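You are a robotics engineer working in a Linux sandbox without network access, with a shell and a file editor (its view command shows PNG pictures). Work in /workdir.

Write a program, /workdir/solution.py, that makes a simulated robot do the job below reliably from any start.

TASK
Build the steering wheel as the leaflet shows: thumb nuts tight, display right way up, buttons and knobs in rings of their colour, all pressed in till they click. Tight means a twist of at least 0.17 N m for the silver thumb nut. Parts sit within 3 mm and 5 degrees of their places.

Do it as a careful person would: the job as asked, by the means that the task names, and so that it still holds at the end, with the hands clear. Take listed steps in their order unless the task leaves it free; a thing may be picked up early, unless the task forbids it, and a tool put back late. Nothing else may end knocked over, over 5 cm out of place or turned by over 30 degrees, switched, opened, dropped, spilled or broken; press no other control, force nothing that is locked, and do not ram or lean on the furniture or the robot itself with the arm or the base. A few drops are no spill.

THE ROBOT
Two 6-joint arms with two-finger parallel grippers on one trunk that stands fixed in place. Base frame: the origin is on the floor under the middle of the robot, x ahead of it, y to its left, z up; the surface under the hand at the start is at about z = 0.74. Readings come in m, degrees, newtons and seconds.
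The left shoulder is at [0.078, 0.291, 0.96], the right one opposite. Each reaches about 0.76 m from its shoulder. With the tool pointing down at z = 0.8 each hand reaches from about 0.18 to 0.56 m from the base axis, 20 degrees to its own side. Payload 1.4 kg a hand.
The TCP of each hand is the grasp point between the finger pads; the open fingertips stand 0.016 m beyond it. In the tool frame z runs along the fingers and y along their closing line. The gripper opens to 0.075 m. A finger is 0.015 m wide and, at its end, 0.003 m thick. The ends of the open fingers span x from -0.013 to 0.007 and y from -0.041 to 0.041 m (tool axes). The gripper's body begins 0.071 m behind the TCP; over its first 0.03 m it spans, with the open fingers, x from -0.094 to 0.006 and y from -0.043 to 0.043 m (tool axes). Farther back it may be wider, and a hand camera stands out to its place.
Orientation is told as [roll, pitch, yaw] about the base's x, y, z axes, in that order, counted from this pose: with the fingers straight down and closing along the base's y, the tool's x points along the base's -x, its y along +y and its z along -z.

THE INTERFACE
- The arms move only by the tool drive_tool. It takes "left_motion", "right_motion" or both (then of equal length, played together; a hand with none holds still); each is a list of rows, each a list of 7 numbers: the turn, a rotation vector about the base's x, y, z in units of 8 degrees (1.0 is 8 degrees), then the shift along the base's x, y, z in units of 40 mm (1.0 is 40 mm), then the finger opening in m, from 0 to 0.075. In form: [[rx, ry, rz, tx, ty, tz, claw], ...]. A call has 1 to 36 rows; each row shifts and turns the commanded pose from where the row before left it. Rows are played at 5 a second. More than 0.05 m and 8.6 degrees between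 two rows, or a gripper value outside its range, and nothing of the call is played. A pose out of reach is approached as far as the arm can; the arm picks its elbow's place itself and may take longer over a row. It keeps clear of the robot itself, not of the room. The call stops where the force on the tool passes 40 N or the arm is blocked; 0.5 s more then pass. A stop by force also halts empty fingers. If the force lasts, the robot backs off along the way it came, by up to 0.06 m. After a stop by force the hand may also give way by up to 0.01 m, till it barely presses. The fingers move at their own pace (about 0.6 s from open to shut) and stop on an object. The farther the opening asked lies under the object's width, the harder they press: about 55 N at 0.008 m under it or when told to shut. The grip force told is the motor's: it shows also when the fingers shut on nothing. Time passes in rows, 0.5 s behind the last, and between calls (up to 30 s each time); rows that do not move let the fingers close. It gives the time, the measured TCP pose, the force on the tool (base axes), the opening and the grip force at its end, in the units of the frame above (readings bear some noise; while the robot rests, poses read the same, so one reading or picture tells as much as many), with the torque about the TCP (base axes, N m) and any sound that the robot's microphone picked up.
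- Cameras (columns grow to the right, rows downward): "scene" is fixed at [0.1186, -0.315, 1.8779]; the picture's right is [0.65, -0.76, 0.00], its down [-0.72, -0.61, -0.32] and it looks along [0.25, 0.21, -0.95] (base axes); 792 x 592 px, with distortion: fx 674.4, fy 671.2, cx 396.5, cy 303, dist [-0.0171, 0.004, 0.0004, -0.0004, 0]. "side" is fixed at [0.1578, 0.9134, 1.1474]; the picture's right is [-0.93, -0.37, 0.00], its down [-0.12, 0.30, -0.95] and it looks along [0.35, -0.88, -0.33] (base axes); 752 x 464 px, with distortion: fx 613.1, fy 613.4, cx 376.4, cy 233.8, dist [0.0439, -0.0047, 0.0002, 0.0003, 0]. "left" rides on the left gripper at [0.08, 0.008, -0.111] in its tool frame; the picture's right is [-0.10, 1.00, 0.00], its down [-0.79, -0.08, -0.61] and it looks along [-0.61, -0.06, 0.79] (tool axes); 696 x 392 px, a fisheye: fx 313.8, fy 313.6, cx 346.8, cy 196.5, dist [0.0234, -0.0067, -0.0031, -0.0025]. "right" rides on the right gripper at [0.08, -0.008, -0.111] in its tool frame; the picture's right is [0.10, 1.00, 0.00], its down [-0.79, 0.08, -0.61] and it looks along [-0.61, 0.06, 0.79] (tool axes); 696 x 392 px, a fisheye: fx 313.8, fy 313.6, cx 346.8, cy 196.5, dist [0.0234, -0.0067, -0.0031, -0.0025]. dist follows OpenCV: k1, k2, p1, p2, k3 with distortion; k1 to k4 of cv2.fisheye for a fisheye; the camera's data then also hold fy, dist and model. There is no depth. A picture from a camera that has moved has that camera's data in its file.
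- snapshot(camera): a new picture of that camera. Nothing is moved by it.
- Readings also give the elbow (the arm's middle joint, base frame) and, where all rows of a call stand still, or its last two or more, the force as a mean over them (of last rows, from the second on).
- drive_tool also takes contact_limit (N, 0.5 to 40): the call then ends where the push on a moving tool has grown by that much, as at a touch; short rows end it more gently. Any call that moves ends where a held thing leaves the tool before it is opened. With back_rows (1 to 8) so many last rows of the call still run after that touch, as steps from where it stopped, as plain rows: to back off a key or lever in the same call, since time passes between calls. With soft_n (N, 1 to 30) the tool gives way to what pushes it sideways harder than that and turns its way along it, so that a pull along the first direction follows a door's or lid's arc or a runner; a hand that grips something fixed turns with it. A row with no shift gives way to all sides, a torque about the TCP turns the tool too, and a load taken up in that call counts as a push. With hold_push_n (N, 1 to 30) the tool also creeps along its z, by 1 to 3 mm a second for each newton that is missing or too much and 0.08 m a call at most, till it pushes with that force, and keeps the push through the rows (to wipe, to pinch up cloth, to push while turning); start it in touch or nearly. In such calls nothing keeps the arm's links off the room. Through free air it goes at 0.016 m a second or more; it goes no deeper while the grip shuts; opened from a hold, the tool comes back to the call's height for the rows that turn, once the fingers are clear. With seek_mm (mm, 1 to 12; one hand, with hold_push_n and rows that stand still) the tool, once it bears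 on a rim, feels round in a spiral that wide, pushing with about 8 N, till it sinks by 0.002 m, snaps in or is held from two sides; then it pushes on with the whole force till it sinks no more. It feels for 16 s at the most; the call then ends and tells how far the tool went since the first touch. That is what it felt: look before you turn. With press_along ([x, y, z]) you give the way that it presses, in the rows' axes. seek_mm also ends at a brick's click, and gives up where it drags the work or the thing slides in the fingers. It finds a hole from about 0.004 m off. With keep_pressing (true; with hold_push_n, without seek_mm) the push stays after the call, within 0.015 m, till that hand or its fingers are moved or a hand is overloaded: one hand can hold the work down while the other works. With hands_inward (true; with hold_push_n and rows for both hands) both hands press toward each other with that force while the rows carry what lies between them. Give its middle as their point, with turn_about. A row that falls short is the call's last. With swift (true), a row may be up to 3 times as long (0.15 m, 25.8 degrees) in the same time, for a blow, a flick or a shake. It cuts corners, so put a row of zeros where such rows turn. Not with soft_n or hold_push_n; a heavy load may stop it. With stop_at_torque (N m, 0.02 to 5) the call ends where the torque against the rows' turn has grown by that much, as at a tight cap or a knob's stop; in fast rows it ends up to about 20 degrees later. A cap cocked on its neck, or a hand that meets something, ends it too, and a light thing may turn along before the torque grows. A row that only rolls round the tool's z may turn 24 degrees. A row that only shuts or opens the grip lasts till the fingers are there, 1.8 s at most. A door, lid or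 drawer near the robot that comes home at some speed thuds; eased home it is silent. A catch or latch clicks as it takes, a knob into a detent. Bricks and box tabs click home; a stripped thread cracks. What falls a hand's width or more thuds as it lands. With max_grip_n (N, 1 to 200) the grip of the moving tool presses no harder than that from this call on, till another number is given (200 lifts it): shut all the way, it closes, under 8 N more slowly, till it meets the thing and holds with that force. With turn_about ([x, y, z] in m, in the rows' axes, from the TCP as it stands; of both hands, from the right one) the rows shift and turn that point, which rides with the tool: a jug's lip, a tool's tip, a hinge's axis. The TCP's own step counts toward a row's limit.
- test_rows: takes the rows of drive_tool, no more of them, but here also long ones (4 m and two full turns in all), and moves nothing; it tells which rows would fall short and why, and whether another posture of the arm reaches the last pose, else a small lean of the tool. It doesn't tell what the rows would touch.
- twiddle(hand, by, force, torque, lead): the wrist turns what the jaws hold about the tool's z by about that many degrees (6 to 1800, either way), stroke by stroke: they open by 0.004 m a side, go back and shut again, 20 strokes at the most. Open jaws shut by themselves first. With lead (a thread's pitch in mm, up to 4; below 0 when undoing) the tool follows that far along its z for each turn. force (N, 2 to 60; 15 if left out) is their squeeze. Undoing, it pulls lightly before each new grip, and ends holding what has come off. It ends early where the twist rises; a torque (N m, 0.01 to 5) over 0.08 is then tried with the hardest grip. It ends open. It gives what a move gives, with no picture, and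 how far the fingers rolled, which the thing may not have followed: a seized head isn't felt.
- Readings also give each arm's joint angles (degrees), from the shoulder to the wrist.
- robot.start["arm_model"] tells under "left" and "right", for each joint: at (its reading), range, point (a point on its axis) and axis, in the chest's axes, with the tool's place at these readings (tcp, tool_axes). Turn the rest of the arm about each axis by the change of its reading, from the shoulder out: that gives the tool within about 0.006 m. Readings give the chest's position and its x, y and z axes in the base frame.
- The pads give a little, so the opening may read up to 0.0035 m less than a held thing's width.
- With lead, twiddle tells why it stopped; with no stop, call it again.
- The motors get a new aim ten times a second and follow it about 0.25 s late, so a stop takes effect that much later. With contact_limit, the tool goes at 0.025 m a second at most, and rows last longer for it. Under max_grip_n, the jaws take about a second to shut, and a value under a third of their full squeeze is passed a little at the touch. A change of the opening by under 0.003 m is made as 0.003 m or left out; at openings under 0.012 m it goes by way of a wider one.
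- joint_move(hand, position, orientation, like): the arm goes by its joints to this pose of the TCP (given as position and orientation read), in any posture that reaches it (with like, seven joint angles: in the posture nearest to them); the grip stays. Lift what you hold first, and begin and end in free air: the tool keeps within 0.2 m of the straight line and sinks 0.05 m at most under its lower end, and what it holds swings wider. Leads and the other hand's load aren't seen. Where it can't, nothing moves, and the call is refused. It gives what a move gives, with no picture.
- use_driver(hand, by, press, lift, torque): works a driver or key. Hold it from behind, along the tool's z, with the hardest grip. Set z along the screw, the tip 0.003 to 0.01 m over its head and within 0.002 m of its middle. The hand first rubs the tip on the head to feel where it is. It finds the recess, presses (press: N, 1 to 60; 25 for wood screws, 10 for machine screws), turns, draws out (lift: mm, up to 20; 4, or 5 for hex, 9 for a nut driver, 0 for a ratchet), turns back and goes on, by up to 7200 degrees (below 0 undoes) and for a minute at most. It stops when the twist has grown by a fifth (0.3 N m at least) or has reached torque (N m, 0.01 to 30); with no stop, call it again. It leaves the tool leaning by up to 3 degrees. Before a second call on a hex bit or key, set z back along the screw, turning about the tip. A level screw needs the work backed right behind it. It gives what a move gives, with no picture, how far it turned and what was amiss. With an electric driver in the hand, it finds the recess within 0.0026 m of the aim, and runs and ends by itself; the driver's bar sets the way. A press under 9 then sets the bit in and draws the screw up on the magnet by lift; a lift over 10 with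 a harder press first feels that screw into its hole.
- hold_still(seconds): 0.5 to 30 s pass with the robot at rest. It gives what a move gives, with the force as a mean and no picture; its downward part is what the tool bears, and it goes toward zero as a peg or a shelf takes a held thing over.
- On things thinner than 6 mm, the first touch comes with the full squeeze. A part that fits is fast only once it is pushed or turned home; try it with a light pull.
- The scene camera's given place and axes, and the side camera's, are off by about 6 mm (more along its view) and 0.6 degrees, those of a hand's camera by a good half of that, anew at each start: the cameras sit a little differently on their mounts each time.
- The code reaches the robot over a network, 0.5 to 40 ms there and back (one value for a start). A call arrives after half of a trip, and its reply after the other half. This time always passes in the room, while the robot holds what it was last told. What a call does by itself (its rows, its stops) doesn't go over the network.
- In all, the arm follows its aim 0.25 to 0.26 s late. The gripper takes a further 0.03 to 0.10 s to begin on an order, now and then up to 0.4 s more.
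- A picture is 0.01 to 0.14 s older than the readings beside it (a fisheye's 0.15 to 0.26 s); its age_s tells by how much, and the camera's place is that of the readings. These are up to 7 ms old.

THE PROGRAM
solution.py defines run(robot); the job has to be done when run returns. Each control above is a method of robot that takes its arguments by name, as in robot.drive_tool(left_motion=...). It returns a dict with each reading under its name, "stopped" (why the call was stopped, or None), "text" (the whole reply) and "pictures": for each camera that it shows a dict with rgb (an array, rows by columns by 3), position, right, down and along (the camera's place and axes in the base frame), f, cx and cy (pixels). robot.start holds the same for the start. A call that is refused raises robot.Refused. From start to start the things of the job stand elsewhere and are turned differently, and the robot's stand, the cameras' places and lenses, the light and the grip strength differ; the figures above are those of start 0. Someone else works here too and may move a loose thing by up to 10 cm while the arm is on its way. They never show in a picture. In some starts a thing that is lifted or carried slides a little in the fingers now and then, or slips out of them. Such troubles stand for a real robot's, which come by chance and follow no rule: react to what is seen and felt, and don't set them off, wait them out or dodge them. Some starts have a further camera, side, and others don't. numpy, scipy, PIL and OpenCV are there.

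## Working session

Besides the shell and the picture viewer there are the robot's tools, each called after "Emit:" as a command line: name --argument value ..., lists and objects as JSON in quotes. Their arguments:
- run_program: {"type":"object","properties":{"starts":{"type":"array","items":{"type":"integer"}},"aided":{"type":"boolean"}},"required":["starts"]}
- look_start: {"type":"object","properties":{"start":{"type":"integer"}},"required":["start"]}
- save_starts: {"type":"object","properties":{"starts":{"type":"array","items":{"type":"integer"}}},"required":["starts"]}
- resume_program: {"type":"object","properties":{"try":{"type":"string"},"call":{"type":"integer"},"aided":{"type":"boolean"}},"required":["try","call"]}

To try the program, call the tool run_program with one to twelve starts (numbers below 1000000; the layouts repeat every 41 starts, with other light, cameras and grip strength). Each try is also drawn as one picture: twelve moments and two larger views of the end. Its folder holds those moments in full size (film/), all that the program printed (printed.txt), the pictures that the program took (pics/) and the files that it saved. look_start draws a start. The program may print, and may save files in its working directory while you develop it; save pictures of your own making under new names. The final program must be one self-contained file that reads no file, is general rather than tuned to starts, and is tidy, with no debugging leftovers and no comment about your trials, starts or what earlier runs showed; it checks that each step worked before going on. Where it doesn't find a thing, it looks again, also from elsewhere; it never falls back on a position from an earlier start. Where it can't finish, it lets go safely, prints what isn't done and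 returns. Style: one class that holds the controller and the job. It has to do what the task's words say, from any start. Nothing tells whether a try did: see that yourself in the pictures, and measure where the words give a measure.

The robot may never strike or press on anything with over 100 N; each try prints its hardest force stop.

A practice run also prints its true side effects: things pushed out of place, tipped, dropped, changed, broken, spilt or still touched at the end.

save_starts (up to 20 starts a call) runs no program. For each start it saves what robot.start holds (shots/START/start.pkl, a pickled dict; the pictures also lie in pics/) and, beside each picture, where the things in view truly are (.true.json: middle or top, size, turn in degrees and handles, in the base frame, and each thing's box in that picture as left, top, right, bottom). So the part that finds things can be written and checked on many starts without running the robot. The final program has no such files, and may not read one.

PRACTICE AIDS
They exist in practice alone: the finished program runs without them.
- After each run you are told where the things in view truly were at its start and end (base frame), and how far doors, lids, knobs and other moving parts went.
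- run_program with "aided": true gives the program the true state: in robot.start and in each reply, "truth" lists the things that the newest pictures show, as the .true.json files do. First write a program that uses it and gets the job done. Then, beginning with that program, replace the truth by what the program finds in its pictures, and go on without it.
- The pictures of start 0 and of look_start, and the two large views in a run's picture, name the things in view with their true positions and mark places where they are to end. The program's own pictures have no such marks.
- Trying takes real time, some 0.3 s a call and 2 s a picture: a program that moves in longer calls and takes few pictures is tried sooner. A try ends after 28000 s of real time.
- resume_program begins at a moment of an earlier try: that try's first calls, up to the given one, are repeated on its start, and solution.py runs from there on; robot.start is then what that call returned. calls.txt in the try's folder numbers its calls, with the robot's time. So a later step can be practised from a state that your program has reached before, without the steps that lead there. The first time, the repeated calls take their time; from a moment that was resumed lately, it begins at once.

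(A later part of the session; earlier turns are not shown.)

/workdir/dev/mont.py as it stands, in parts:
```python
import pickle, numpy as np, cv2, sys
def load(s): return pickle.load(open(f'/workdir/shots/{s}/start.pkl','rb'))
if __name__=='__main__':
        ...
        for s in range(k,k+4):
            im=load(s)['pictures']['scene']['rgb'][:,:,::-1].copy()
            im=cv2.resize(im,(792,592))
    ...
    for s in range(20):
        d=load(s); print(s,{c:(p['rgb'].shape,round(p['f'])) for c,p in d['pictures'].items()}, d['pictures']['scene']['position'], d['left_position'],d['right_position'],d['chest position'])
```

View /workdir/v/leaf.png

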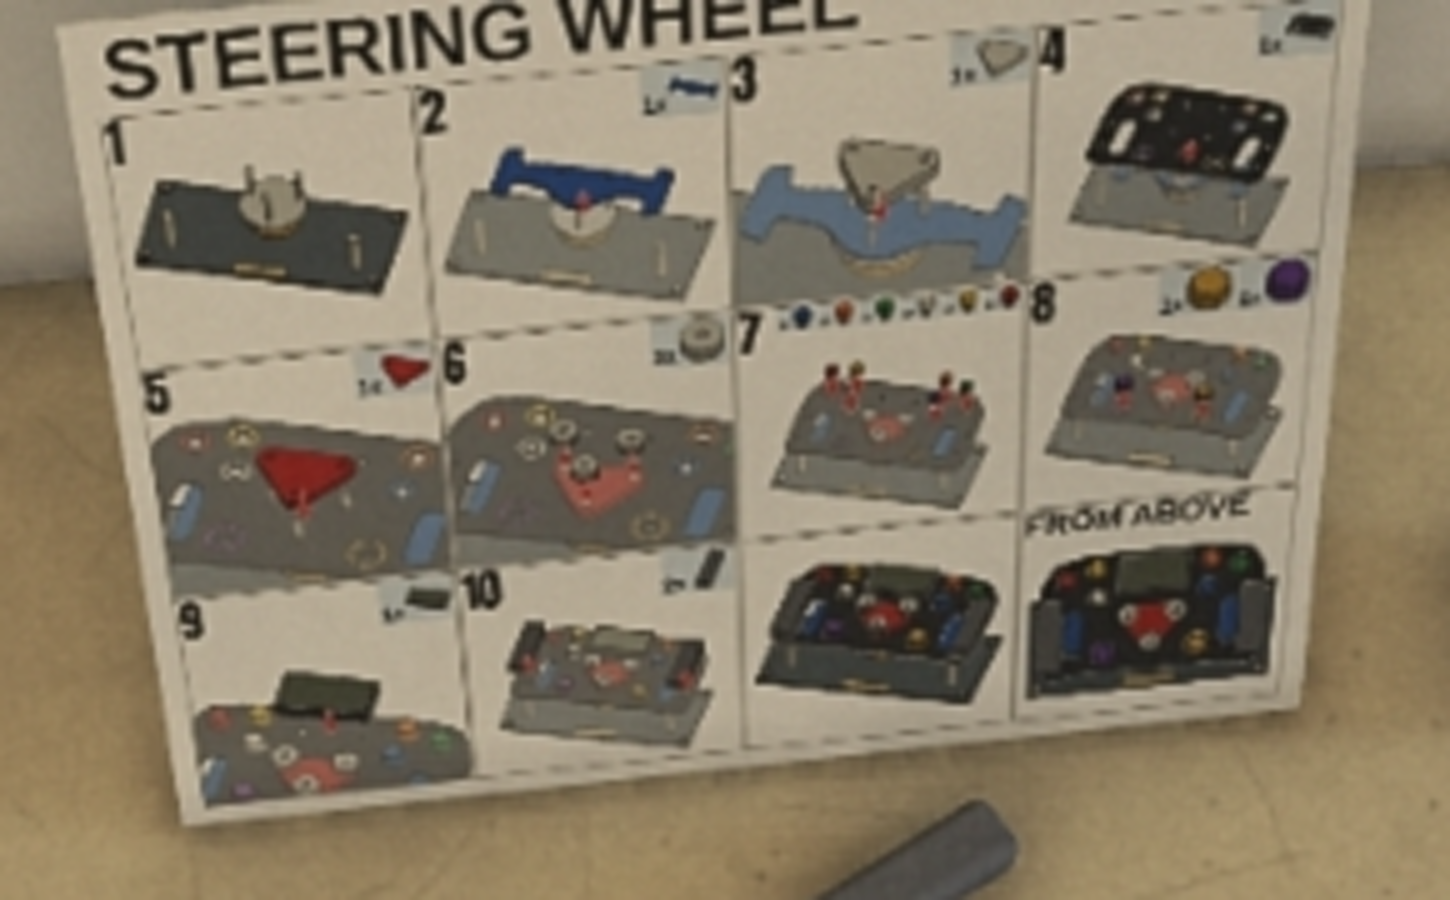

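View /workdir/v/m0.png

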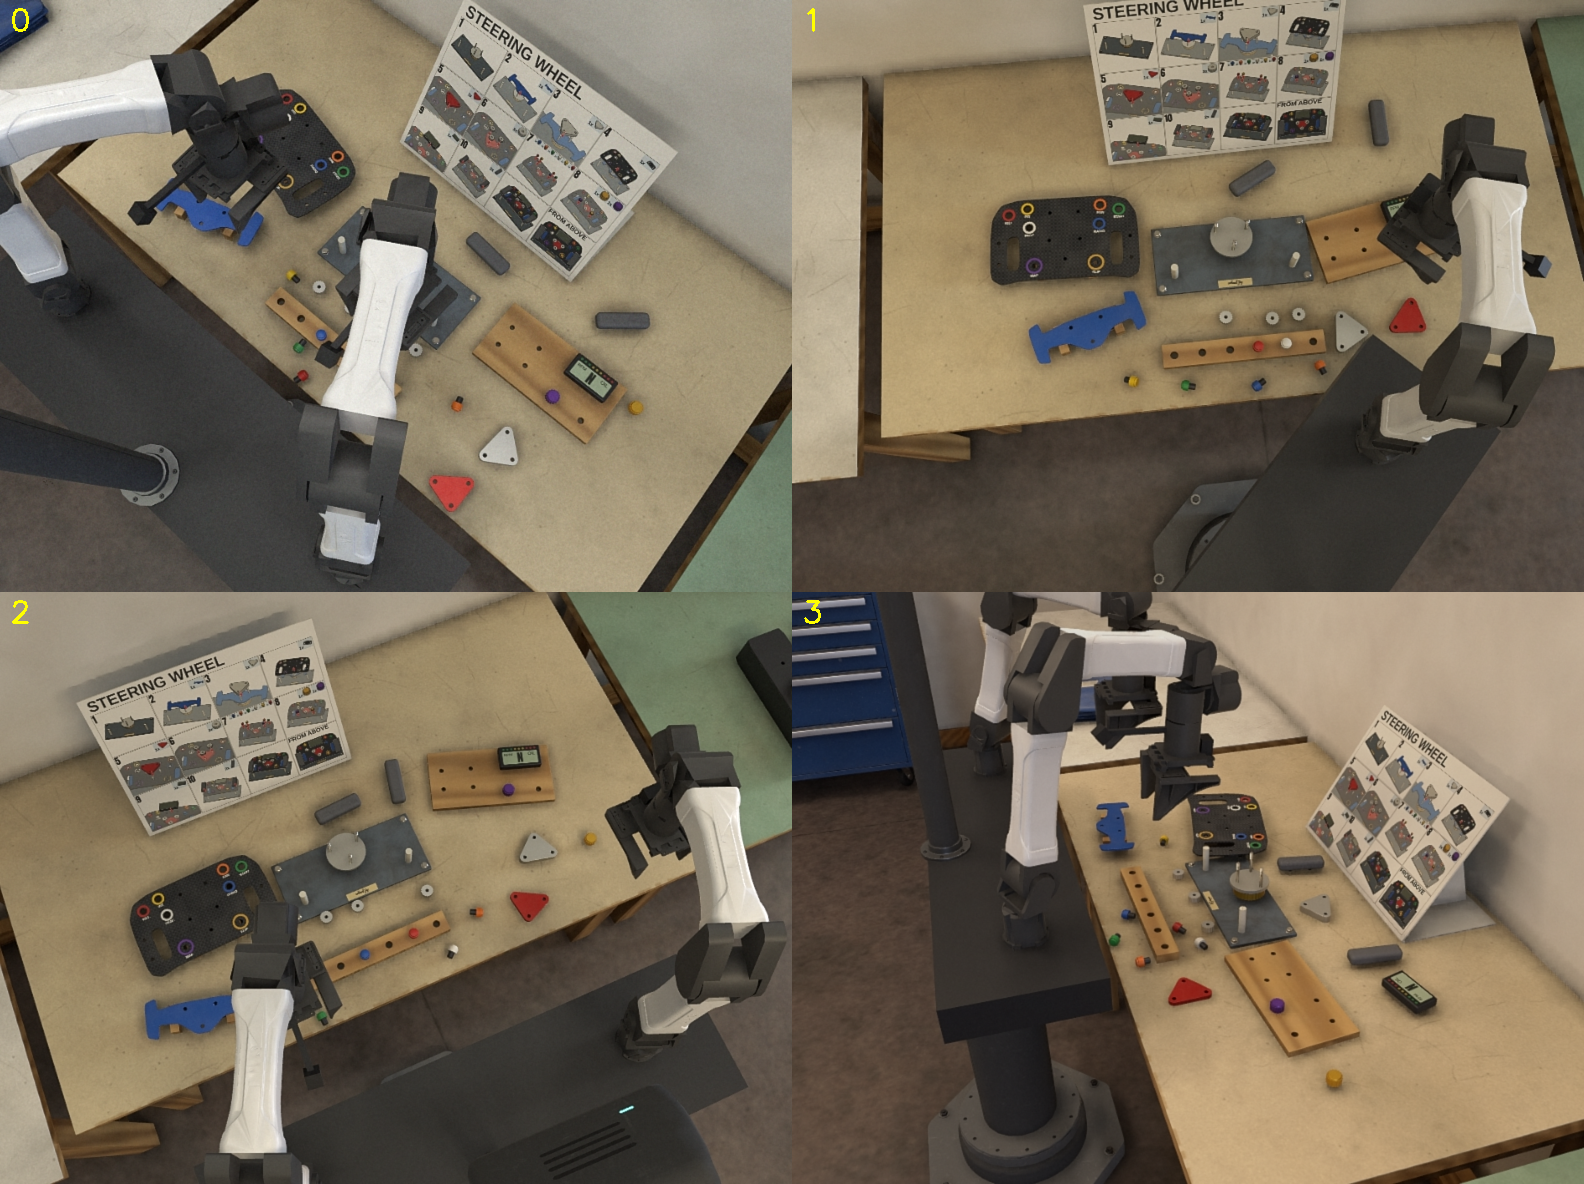

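View /workdir/v/m4.png

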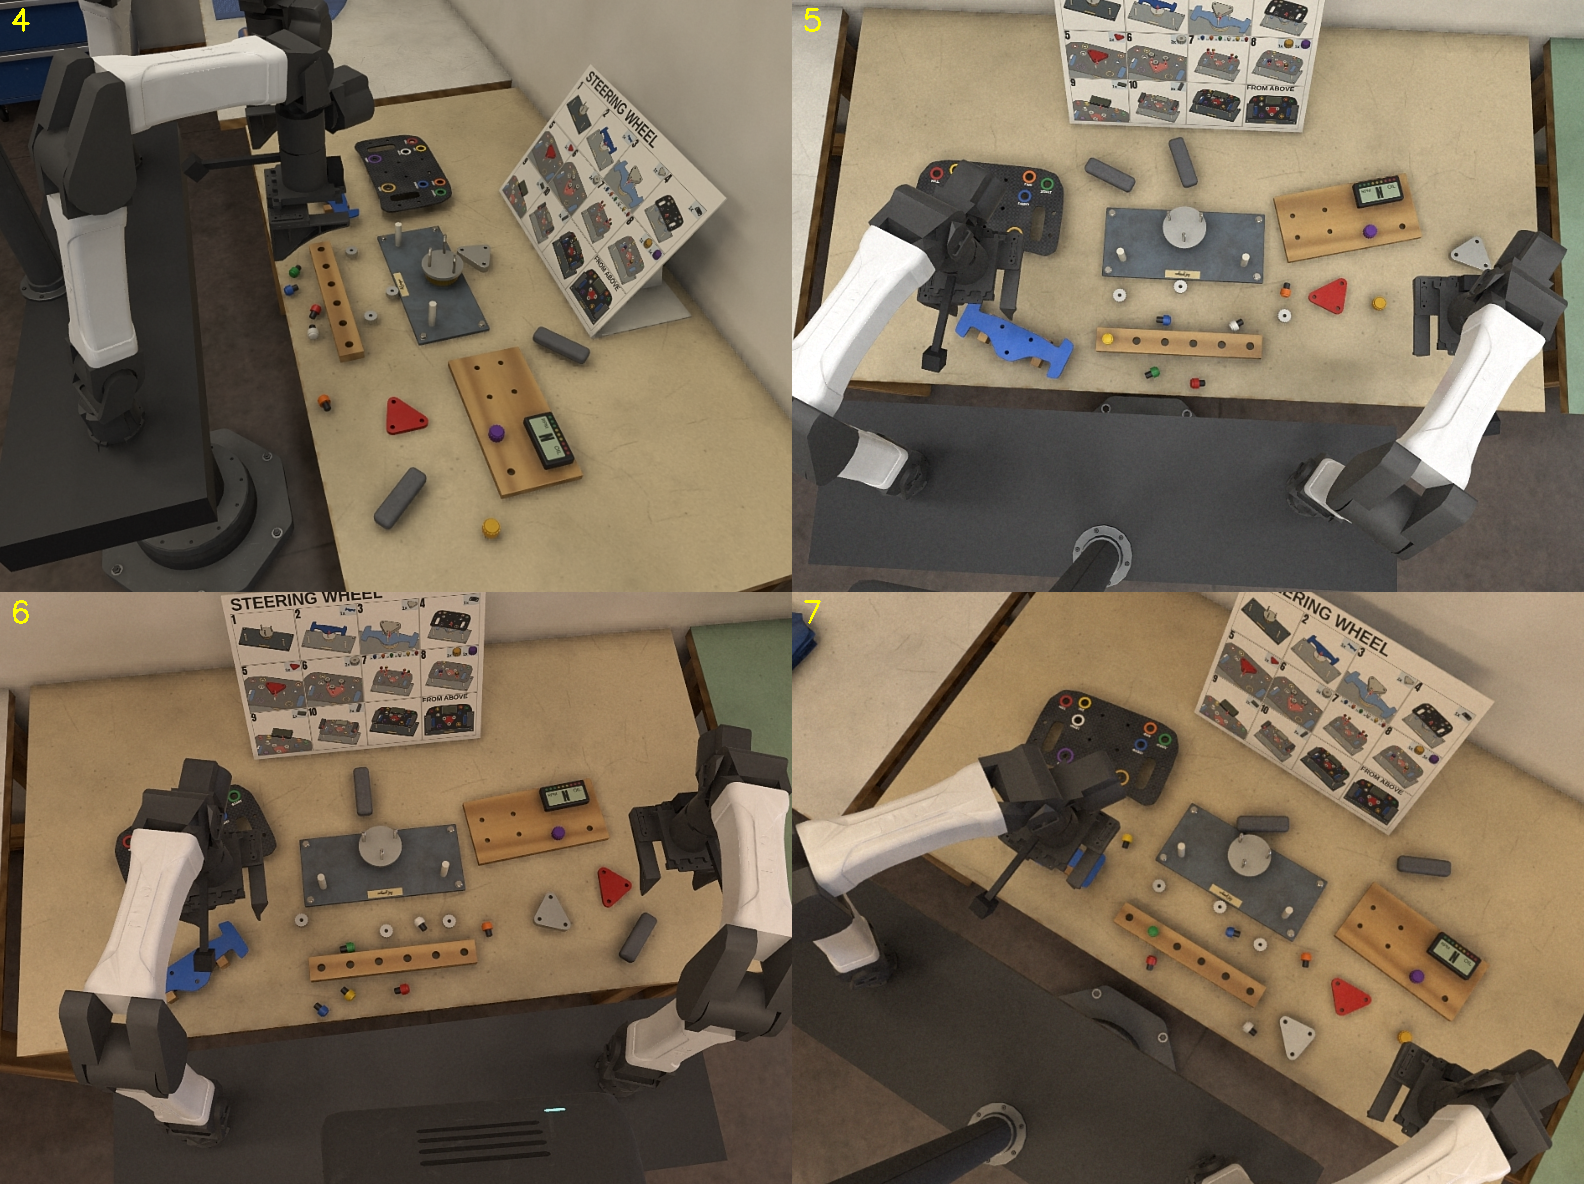

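View /workdir/v/m8.png

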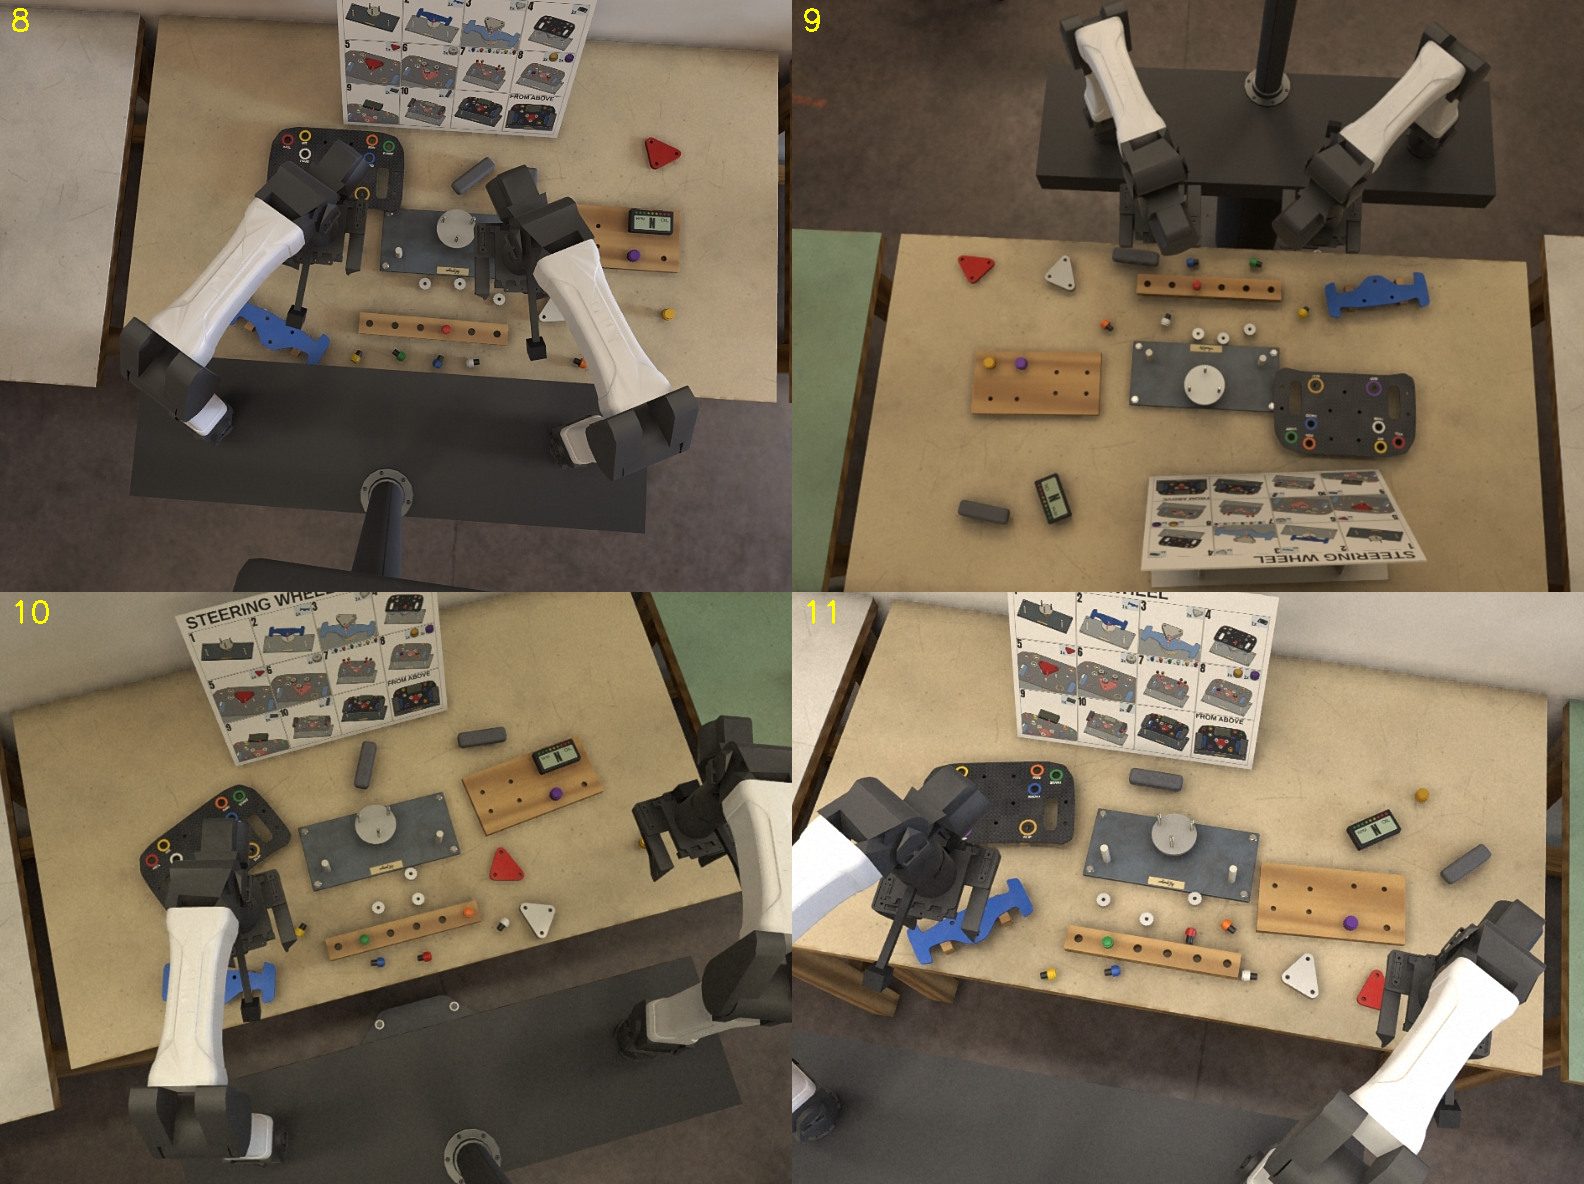

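View /workdir/v/m12.png

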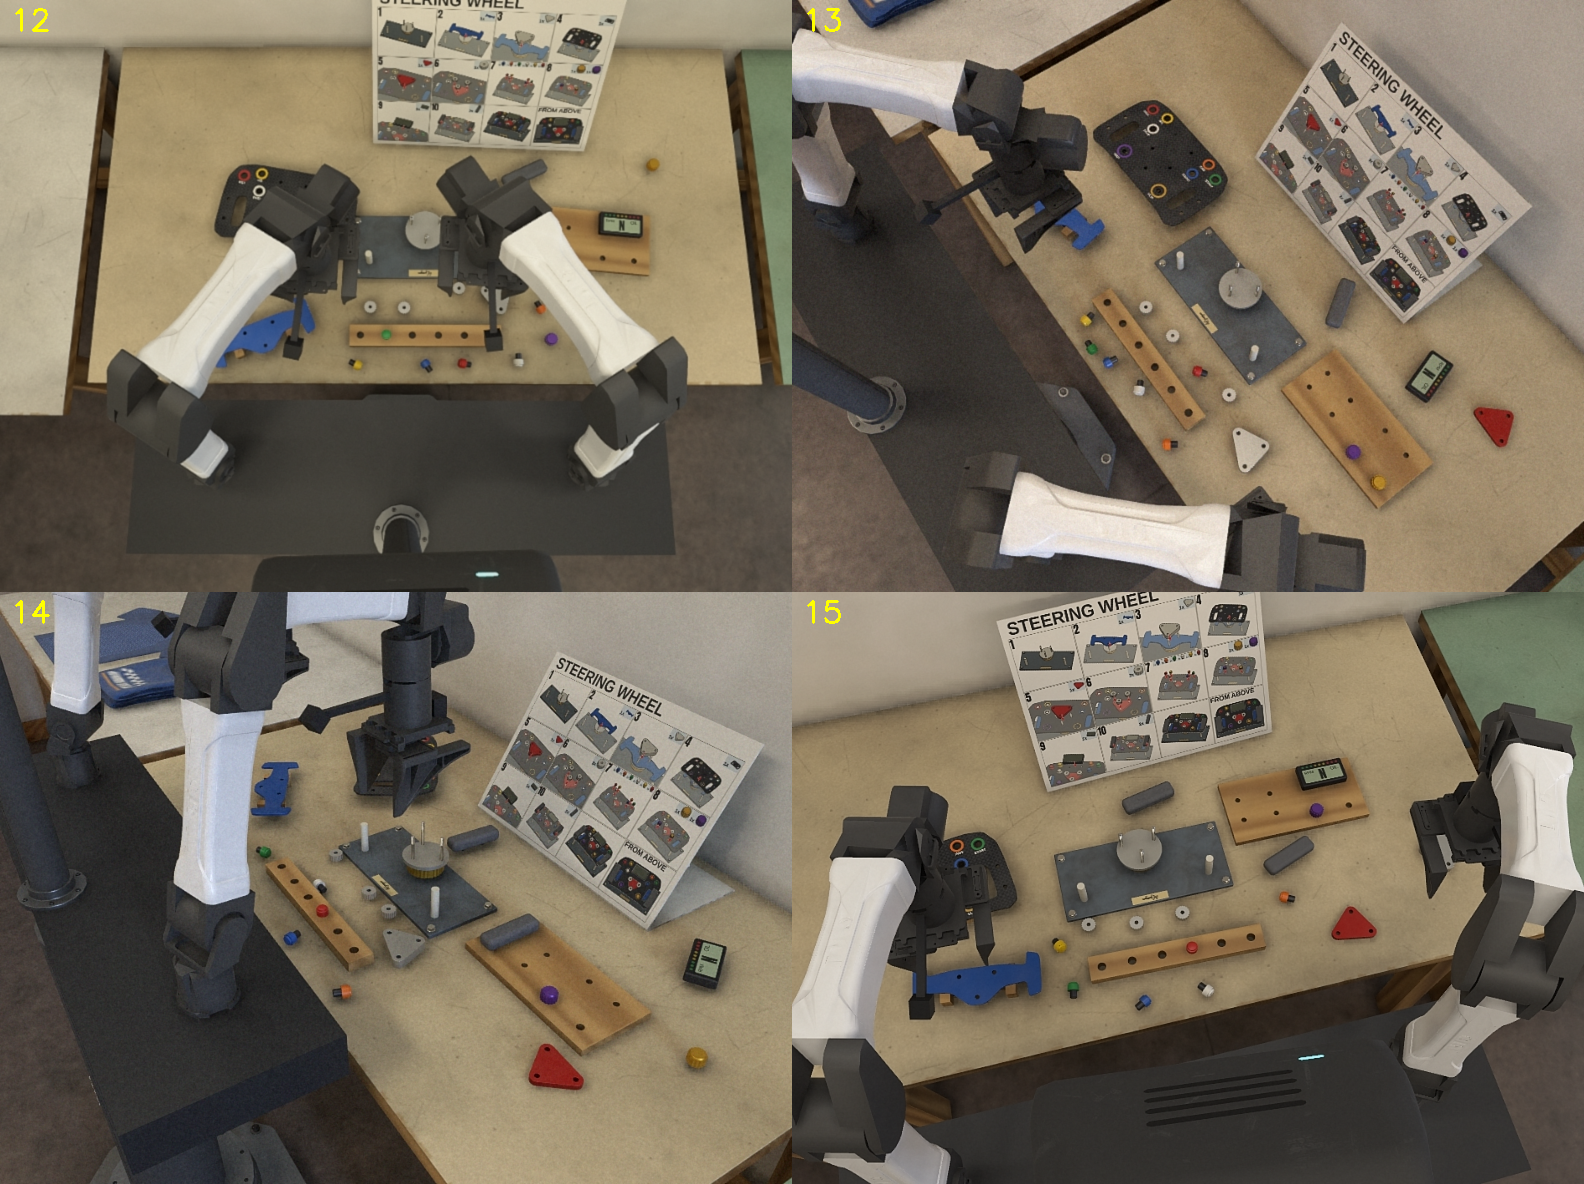

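Emit:
save_starts --starts '[20,21,22,23,24,25,26,27,28,29,30,31,32,33,34,35,36,37,38,39]'

```text
shots/20: start.pkl, pics/000_scene.true.json, pics/000_right.true.json, pics/000_left.true.json, pics/000_side.true.json
shots/21: start.pkl, pics/000_scene.true.json, pics/000_right.true.json, pics/000_left.true.json, pics/000_side.true.json
shots/22: start.pkl, pics/000_scene.true.json, pics/000_right.true.json, pics/000_left.true.json, pics/000_side.true.json
shots/23: start.pkl, pics/000_scene.true.json, pics/000_right.true.json, pics/000_left.true.json, pics/000_side.true.json
shots/24: start.pkl, pics/000_scene.true.json, pics/000_right.true.json, pics/000_left.true.json, pics/000_side.true.json
shots/25: start.pkl, pics/000_scene.true.json, pics/000_right.true.json, pics/000_left.true.json, pics/000_side.true.json
shots/26: start.pkl, pics/000_scene.true.json, pics/000_right.true.json, pics/000_left.true.json, pics/000_side.true.json
shots/27: start.pkl, pics/000_scene.true.json, pics/000_right.true.json, pics/000_left.true.json, pics/000_side.true.json
shots/28: start.pkl, pics/000_scene.true.json, pics/000_right.true.json, pics/000_left.true.json, pics/000_side.true.json
shots/29: start.pkl, pics/000_scene.true.json, pics/000_right.true.json, pics/000_left.true.json, pics/000_side.true.json
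shots/30: start.pkl, pics/000_scene.true.json, pics/000_right.true.json, pics/000_left.true.json, pics/000_side.true.json
shots/31: start.pkl, pics/000_scene.true.json, pics/000_right.true.json, pics/000_left.true.json, pics/000_side.true.json
shots/32: start.pkl, pics/000_scene.true.json, pics/000_right.true.json, pics/000_left.true.json, pics/000_side.true.json
shots/33: start.pkl, pics/000_scene.true.json, pics/000_right.true.json, pics/000_left.true.json, pics/000_side.true.json
shots/34: start.pkl, pics/000_scene.true.json, pics/000_right.true.json, pics/000_left.true.json, pics/000_side.true.json
shots/35: start.pkl, pics/000_scene.true.json, pics/000_right.true.json, pics/000_left.true.json, pics/000_side.true.json
shots/36: start.pkl, pics/000_scene.true.json, pics/000_right.true.json, pics/000_left.true.json, pics/000_side.true.json
shots/37: start.pkl, pics/000_scene.true.json, pics/000_right.true.json, pics/000_left.true.json, pics/000_side.true.json
shots/38: start.pkl, pics/000_scene.true.json, pics/000_right.true.json, pics/000_left.true.json, pics/000_side.true.json
shots/39: start.pkl, pics/000_scene.true.json, pics/000_right.true.json, pics/000_left.true.json, pics/000_side.true.json
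```

```bash
cd /workdir; cat > dev/tab.py <<'E'
import json,glob,collections,numpy as np
def truth(s):
    T={}
    for f in sorted(glob.glob(f'/workdir/shots/{s}/pics/*.true.json')):
        for t in json.load(open(f))['things']:
            T[(t['name'],tuple(t.get('centre',t.get('top',[0]))))]=t
    return list(T.values())
if __name__=='__main__':
    A=collections.defaultdict(list)
    for s in range(40):
        for t in truth(s): A[t['name']].append((s,t))
    for n,l in A.items():
        c=np.array([t['centre'] for s,t in l])
        print(n,len(l),l[0][1]['size'],'x',c[:,0].min(),c[:,0].max(),'y',c[:,1].min(),c[:,1].max(),'z',sorted(set(c[:,2])),'tilt',collections.Counter(t['tilt'] for s,t in l), set(k for s,t in l for k in t))
    for n in ['steering wheel plate','shift paddle bar','dash display']:
        print(n,[(s,t['centre'][:2],t['yaw']) for s,t in A[n]])
E
python3 dev/tab.py
```

```text
shift paddle bar 40 [0.196, 0.076, 0.004] x 0.218 0.543 y -0.164 0.406 z [np.float64(0.764)] tilt Counter({0: 40}) {'centre', 'name', 'yaw', 'box', 'tilt', 'foot_top_z', 'size'}
wheel spacer 40 [0.073, 0.055, 0.014] x 0.187 0.708 y -0.6 -0.007 z [np.float64(0.747)] tilt Counter({0: 40}) {'centre', 'name', 'yaw', 'box', 'tilt', 'foot_top_z', 'size'}
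steering wheel plate 40 [0.262, 0.158, 0.004] x 0.46 0.681 y -0.26 0.396 z [np.float64(0.764)] tilt Counter({0: 40}) {'centre', 'name', 'yaw', 'box', 'tilt', 'foot_top_z', 'size'}
clamp plate 40 [0.073, 0.055, 0.008] x 0.116 0.745 y -0.655 -0.151 z [np.float64(0.744)] tilt Counter({0: 40}) {'centre', 'name', 'yaw', 'box', 'tilt', 'foot_top_z', 'size'}
silver thumb nut 120 [0.023, 0.023, 0.013] x 0.277 0.489 y -0.416 0.186 z [np.float64(0.746), np.float64(0.747)] tilt Counter({0: 120}) {'centre', 'name', 'yaw', 'box', 'tilt', 'foot_top_z', 'size'}
red push button 40 [0.018, 0.018, 0.025] x 0.186 0.457 y -0.323 0.12 z [np.float64(0.749), np.float64(0.758)] tilt Counter({73: 28, 0: 11, 90: 1}) {'centre', 'name', 'yaw', 'box', 'tilt', 'foot_top_z', 'size'}
yellow push button 40 [0.018, 0.018, 0.025] x 0.183 0.451 y -0.142 0.245 z [np.float64(0.749), np.float64(0.758)] tilt Counter({90: 27, 73: 10, 0: 3}) {'centre', 'name', 'yaw', 'box', 'tilt', 'foot_top_z', 'size'}
white push button 40 [0.018, 0.018, 0.025] x 0.187 0.407 y -0.357 -0.007 z [np.float64(0.749), np.float64(0.758)] tilt Counter({90: 34, 0: 6}) {'centre', 'name', 'yaw', 'box', 'tilt', 'foot_top_z', 'size'}
green push button 40 [0.018, 0.018, 0.025] x 0.183 0.388 y -0.211 0.215 z [np.float64(0.749), np.float64(0.758)] tilt Counter({90: 31, 0: 8, 73: 1}) {'centre', 'name', 'yaw', 'box', 'tilt', 'foot_top_z', 'size'}
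orange push button 40 [0.018, 0.018, 0.025] x 0.19 0.506 y -0.4 -0.073 z [np.float64(0.749), np.float64(0.758)] tilt Counter({90: 39, 0: 1}) {'centre', 'name', 'yaw', 'box', 'tilt', 'foot_top_z', 'size'}
blue push button 40 [0.018, 0.018, 0.025] x 0.184 0.444 y -0.275 0.14 z [np.float64(0.749), np.float64(0.758)] tilt Counter({90: 32, 0: 8}) {'centre', 'name', 'yaw', 'box', 'tilt', 'foot_top_z', 'size'}
purple rotary knob 40 [0.023, 0.023, 0.022] x 0.208 0.617 y -0.632 -0.263 z [np.float64(0.751), np.float64(0.755)] tilt Counter({0: 40}) {'centre', 'name', 'yaw', 'box', 'tilt', 'foot_top_z', 'size'}
gold rotary knob 40 [0.023, 0.023, 0.022] x 0.05 0.742 y -0.751 -0.337 z [np.float64(0.751), np.float64(0.755)] tilt Counter({0: 40}) {'centre', 'name', 'yaw', 'box', 'tilt', 'foot_top_z', 'size'}
dash display 40 [0.082, 0.044, 0.024] x 0.246 0.754 y -0.695 -0.235 z [np.float64(0.752), np.float64(0.756)] tilt Counter({0: 40}) {'centre', 'name', 'yaw', 'box', 'tilt', 'foot_top_z', 'size'}
steering wheel plate [(0, [0.522, 0.268], -104.0), (1, [0.681, -0.26], -137.0), (2, [0.583, 0.29], -87.0), (3, [0.523, 0.098], -104.0), (4, [0.601, 0.27], -89.0), (5, [0.511, 0.25], -93.0), (6, [0.532, 0.327], -70.0), (7, [0.58, 0.234], -81.0), (8, [0.541, 0.141], -90.0), (9, [0.571, 0.166], -90.0), (10, [0.57, 0.303], -66.0), (11, [0.596, 0.211], -79.0), (12, [0.532, 0.217], -101.0), (13, [0.581, 0.156], -89.0), (14, [0.629, 0.225], -123.0), (15, [0.548, 0.301], -81.0), (16, [0.641, 0.308], -98.0), (17, [0.54, 0.396], -105.0), (18, [0.535, 0.166], -90.0), (19, [0.566, 0.268], -111.0), (20, [0.486, 0.082], -98.0), (21, [0.46, 0.207], -99.0), (22, [0.507, 0.36], -101.0), (23, [0.496, 0.308], -83.0), (24, [0.493, 0.163], -87.0), (25, [0.524, 0.298], -78.0), (26, [0.642, 0.363], -99.0), (27, [0.529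, 0.337], -86.0), (28, [0.549, 0.081], -81.0), (29, [0.532, 0.121], -80.0), (30, [0.629, 0.276], -75.0), (31, [0.547, 0.327], -84.0), (32, [0.606, 0.204], -89.0), (33, [0.515, 0.174], -112.0), (34, [0.565, 0.306], -81.0), (35, [0.65, 0.271], -97.0), (36, [0.493, 0.297], -97.0), (37, [0.488, 0.258], -111.0), (38, [0.64, 0.174], -92.0), (39, [0.646, 0.154], -96.0)]
shift paddle bar [(0, [0.327, 0.292], -74.0), (1, [0.543, -0.164], -120.0), (2, [0.411, 0.355], -103.0), (3, [0.292, 0.155], -99.0), (4, [0.441, 0.242], -88.0), (5, [0.281, 0.183], -112.0), (6, [0.309, 0.341], -61.0), (7, [0.372, 0.211], -90.0), (8, [0.222, 0.227], -116.0), (9, [0.339, 0.228], -80.0), (10, [0.329, 0.342], -105.0), (11, [0.385, 0.2], -52.0), (12, [0.291, 0.257], -67.0), (13, [0.364, 0.185], -78.0), (14, [0.383, 0.258], -120.0), (15, [0.378, 0.246], -96.0), (16, [0.41, 0.363], -121.0), (17, [0.27, 0.385], -105.0), (18, [0.377, 0.164], -87.0), (19, [0.37, 0.251], -98.0), (20, [0.218, 0.159], -83.0), (21, [0.304, 0.243], -88.0), (22, [0.273, 0.285], -79.0), (23, [0.288, 0.355], -73.0), (24, [0.281, 0.243], -83.0), (25, [0.271, 0.363], -79.0), (26, [0.366, 0.352], -93.0), (27, [0.329, 0.406], -95.0), (28, [0.313, 0.174], -79.0), (29, [0.307, 0.244], -114.0), (30, [0.38, 0.225], -77.0), (31, [0.379, 0.313], -79.0), (32, [0.406, 0.168], -69.0), (33, [0.282, 0.23], -111.0), (34, [0.325, 0.294], -78.0), (35, [0.464, 0.352], -111.0), (36, [0.297, 0.352], -75.0), (37, [0.248, 0.234], -101.0), (38, [0.413, 0.159], -86.0), (39, [0.45, 0.254], -82.0)]
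dash display [(0, [0.527, -0.415], -90.0), (1, [0.246, -0.695], -124.0), (2, [0.64, -0.386], -108.0), (3, [0.63, -0.486], 104.0), (4, [0.623, -0.417], -91.0), (5, [0.571, -0.431], -76.0), (6, [0.552, -0.335], -84.0), (7, [0.57, -0.479], -96.0), (8, [0.477, -0.465], -90.0), (9, [0.754, -0.359], -155.0), (10, [0.583, -0.359], -83.0), (11, [0.661, -0.423], -55.0), (12, [0.503, -0.421], -95.0), (13, [0.7, -0.452], -165.0), (14, [0.683, -0.491], 32.0), (15, [0.615, -0.388], -90.0), (16, [0.61, -0.307], -88.0), (17, [0.572, -0.318], -83.0), (18, [0.577, -0.506], -90.0), (19, [0.623, -0.403], -80.0), (20, [0.477, -0.515], -90.0), (21, [0.476, -0.376], -92.0), (22, [0.562, -0.382], -110.0), (23, [0.647, -0.29], 79.0), (24, [0.527, -0.465], -90.0), (25, [0.608, -0.235], -74.0), (26, [0.697, -0.316], -82.0), (27, [0.743, -0.262], 118.0), (28, [0.527, -0.515], -90.0), (29, [0.7, -0.416], -123.0), (30, [0.671, -0.54], -56.0), (31, [0.644, -0.343], -72.0), (32, [0.577, -0.515], -90.0), (33, [0.58, -0.481], -62.0), (34, [0.565, -0.298], -113.0), (35, [0.703, -0.364], -63.0), (36, [0.527, -0.365], -90.0), (37, [0.472, -0.459], -94.0), (38, [0.682, -0.509], -93.0), (39, [0.698, -0.36], -73.0)]
```

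Emit:
save_starts --starts '[40,41,42,43,44,82,83]'

```text
shots/40: start.pkl, pics/000_scene.true.json, pics/000_right.true.json, pics/000_left.true.json, pics/000_side.true.json
shots/41: start.pkl, pics/000_scene.true.json, pics/000_right.true.json, pics/000_left.true.json, pics/000_side.true.json
shots/42: start.pkl, pics/000_scene.true.json, pics/000_right.true.json, pics/000_left.true.json, pics/000_side.true.json
shots/43: start.pkl, pics/000_scene.true.json, pics/000_right.true.json, pics/000_left.true.json, pics/000_side.true.json
shots/44: start.pkl, pics/000_scene.true.json, pics/000_right.true.json, pics/000_left.true.json, pics/000_side.true.json
shots/82: start.pkl, pics/000_scene.true.json, pics/000_right.true.json, pics/000_left.true.json, pics/000_side.true.json
shots/83: start.pkl, pics/000_scene.true.json, pics/000_right.true.json, pics/000_left.true.json, pics/000_side.true.json
```

```bash
cd /workdir; cat > dev/cam.py <<'E'
import numpy as np, cv2, pickle, json
def load(s): return pickle.load(open(f'/workdir/shots/{s}/start.pkl','rb'))
def loadpic(path):
    p=json.load(open(path.replace('.png','.json')))
    p={k:(np.array(v) if isinstance(v,list) else v) for k,v in p.items()}
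    p['rgb']=cv2.imread(path)[:,:,::-1].copy()
    return p
def proj(p,X):
    X=np.asarray(X,float); sh=X.shape[:-1]
    R=np.array([p['right'],p['down'],p['along']])
    c=(X.reshape(-1,3)-p['position'])@R.T
    d=p['dist']
    if p['model']=='fisheye':
        r=np.hypot(c[:,0],c[:,1])+1e-12; th=np.arctan2(r,c[:,2]); t2=th*th
        td=th*(1+t2*(d[0]+t2*(d[1]+t2*(d[2]+t2*d[3]))))
        x=c[:,0]/r*td; y=c[:,1]/r*td
    else:
        a=c[:,0]/c[:,2]; b=c[:,1]/c[:,2]; r2=a*a+b*b
        k=1+r2*(d[0]+r2*(d[1]+r2*d[4]))
        x=a*k+2*d[2]*a*b+d[3]*(r2+2*a*a); y=b*k+d[2]*(r2+2*b*b)+2*d[3]*a*b
    return np.stack([p['f']*x+p['cx'],p['fy']*y+p['cy']],-1).reshape(sh+(2,))
def ortho(p,z,x0,x1,y0,y1,res):
    xs=np.arange(x1,x0,-res); ys=np.arange(y1,y0,-res)
    X=np.stack(list(np.meshgrid(xs,ys,indexing='ij'))+[np.full((len(xs),len(ys)),z)],-1)
    uv=proj(p,X).astype(np.float32)
    return cv2.remap(p['rgb'],uv[...,0],uv[...,1],cv2.INTER_CUBIC)
E
cat > dev/m2.py <<'E'
from cam import *
for k in range(16,41,9):
    ims=[]
    for s in range(k,k+9):
        im=ortho(load(s)['pictures']['scene'],0.745,0.1,0.9,-0.75,0.55,0.002)[:,:,::-1].copy()
        cv2.putText(im,str(s),(10,30),0,1,(0,255,255),2)
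        ims.append(im)
    cv2.imwrite(f'/workdir/v/o{k}.png',np.vstack([np.hstack(ims[i:i+3]) for i in (0,3,6)]))
E
cd dev; python3 m2.py
```

```text
(no output)
```

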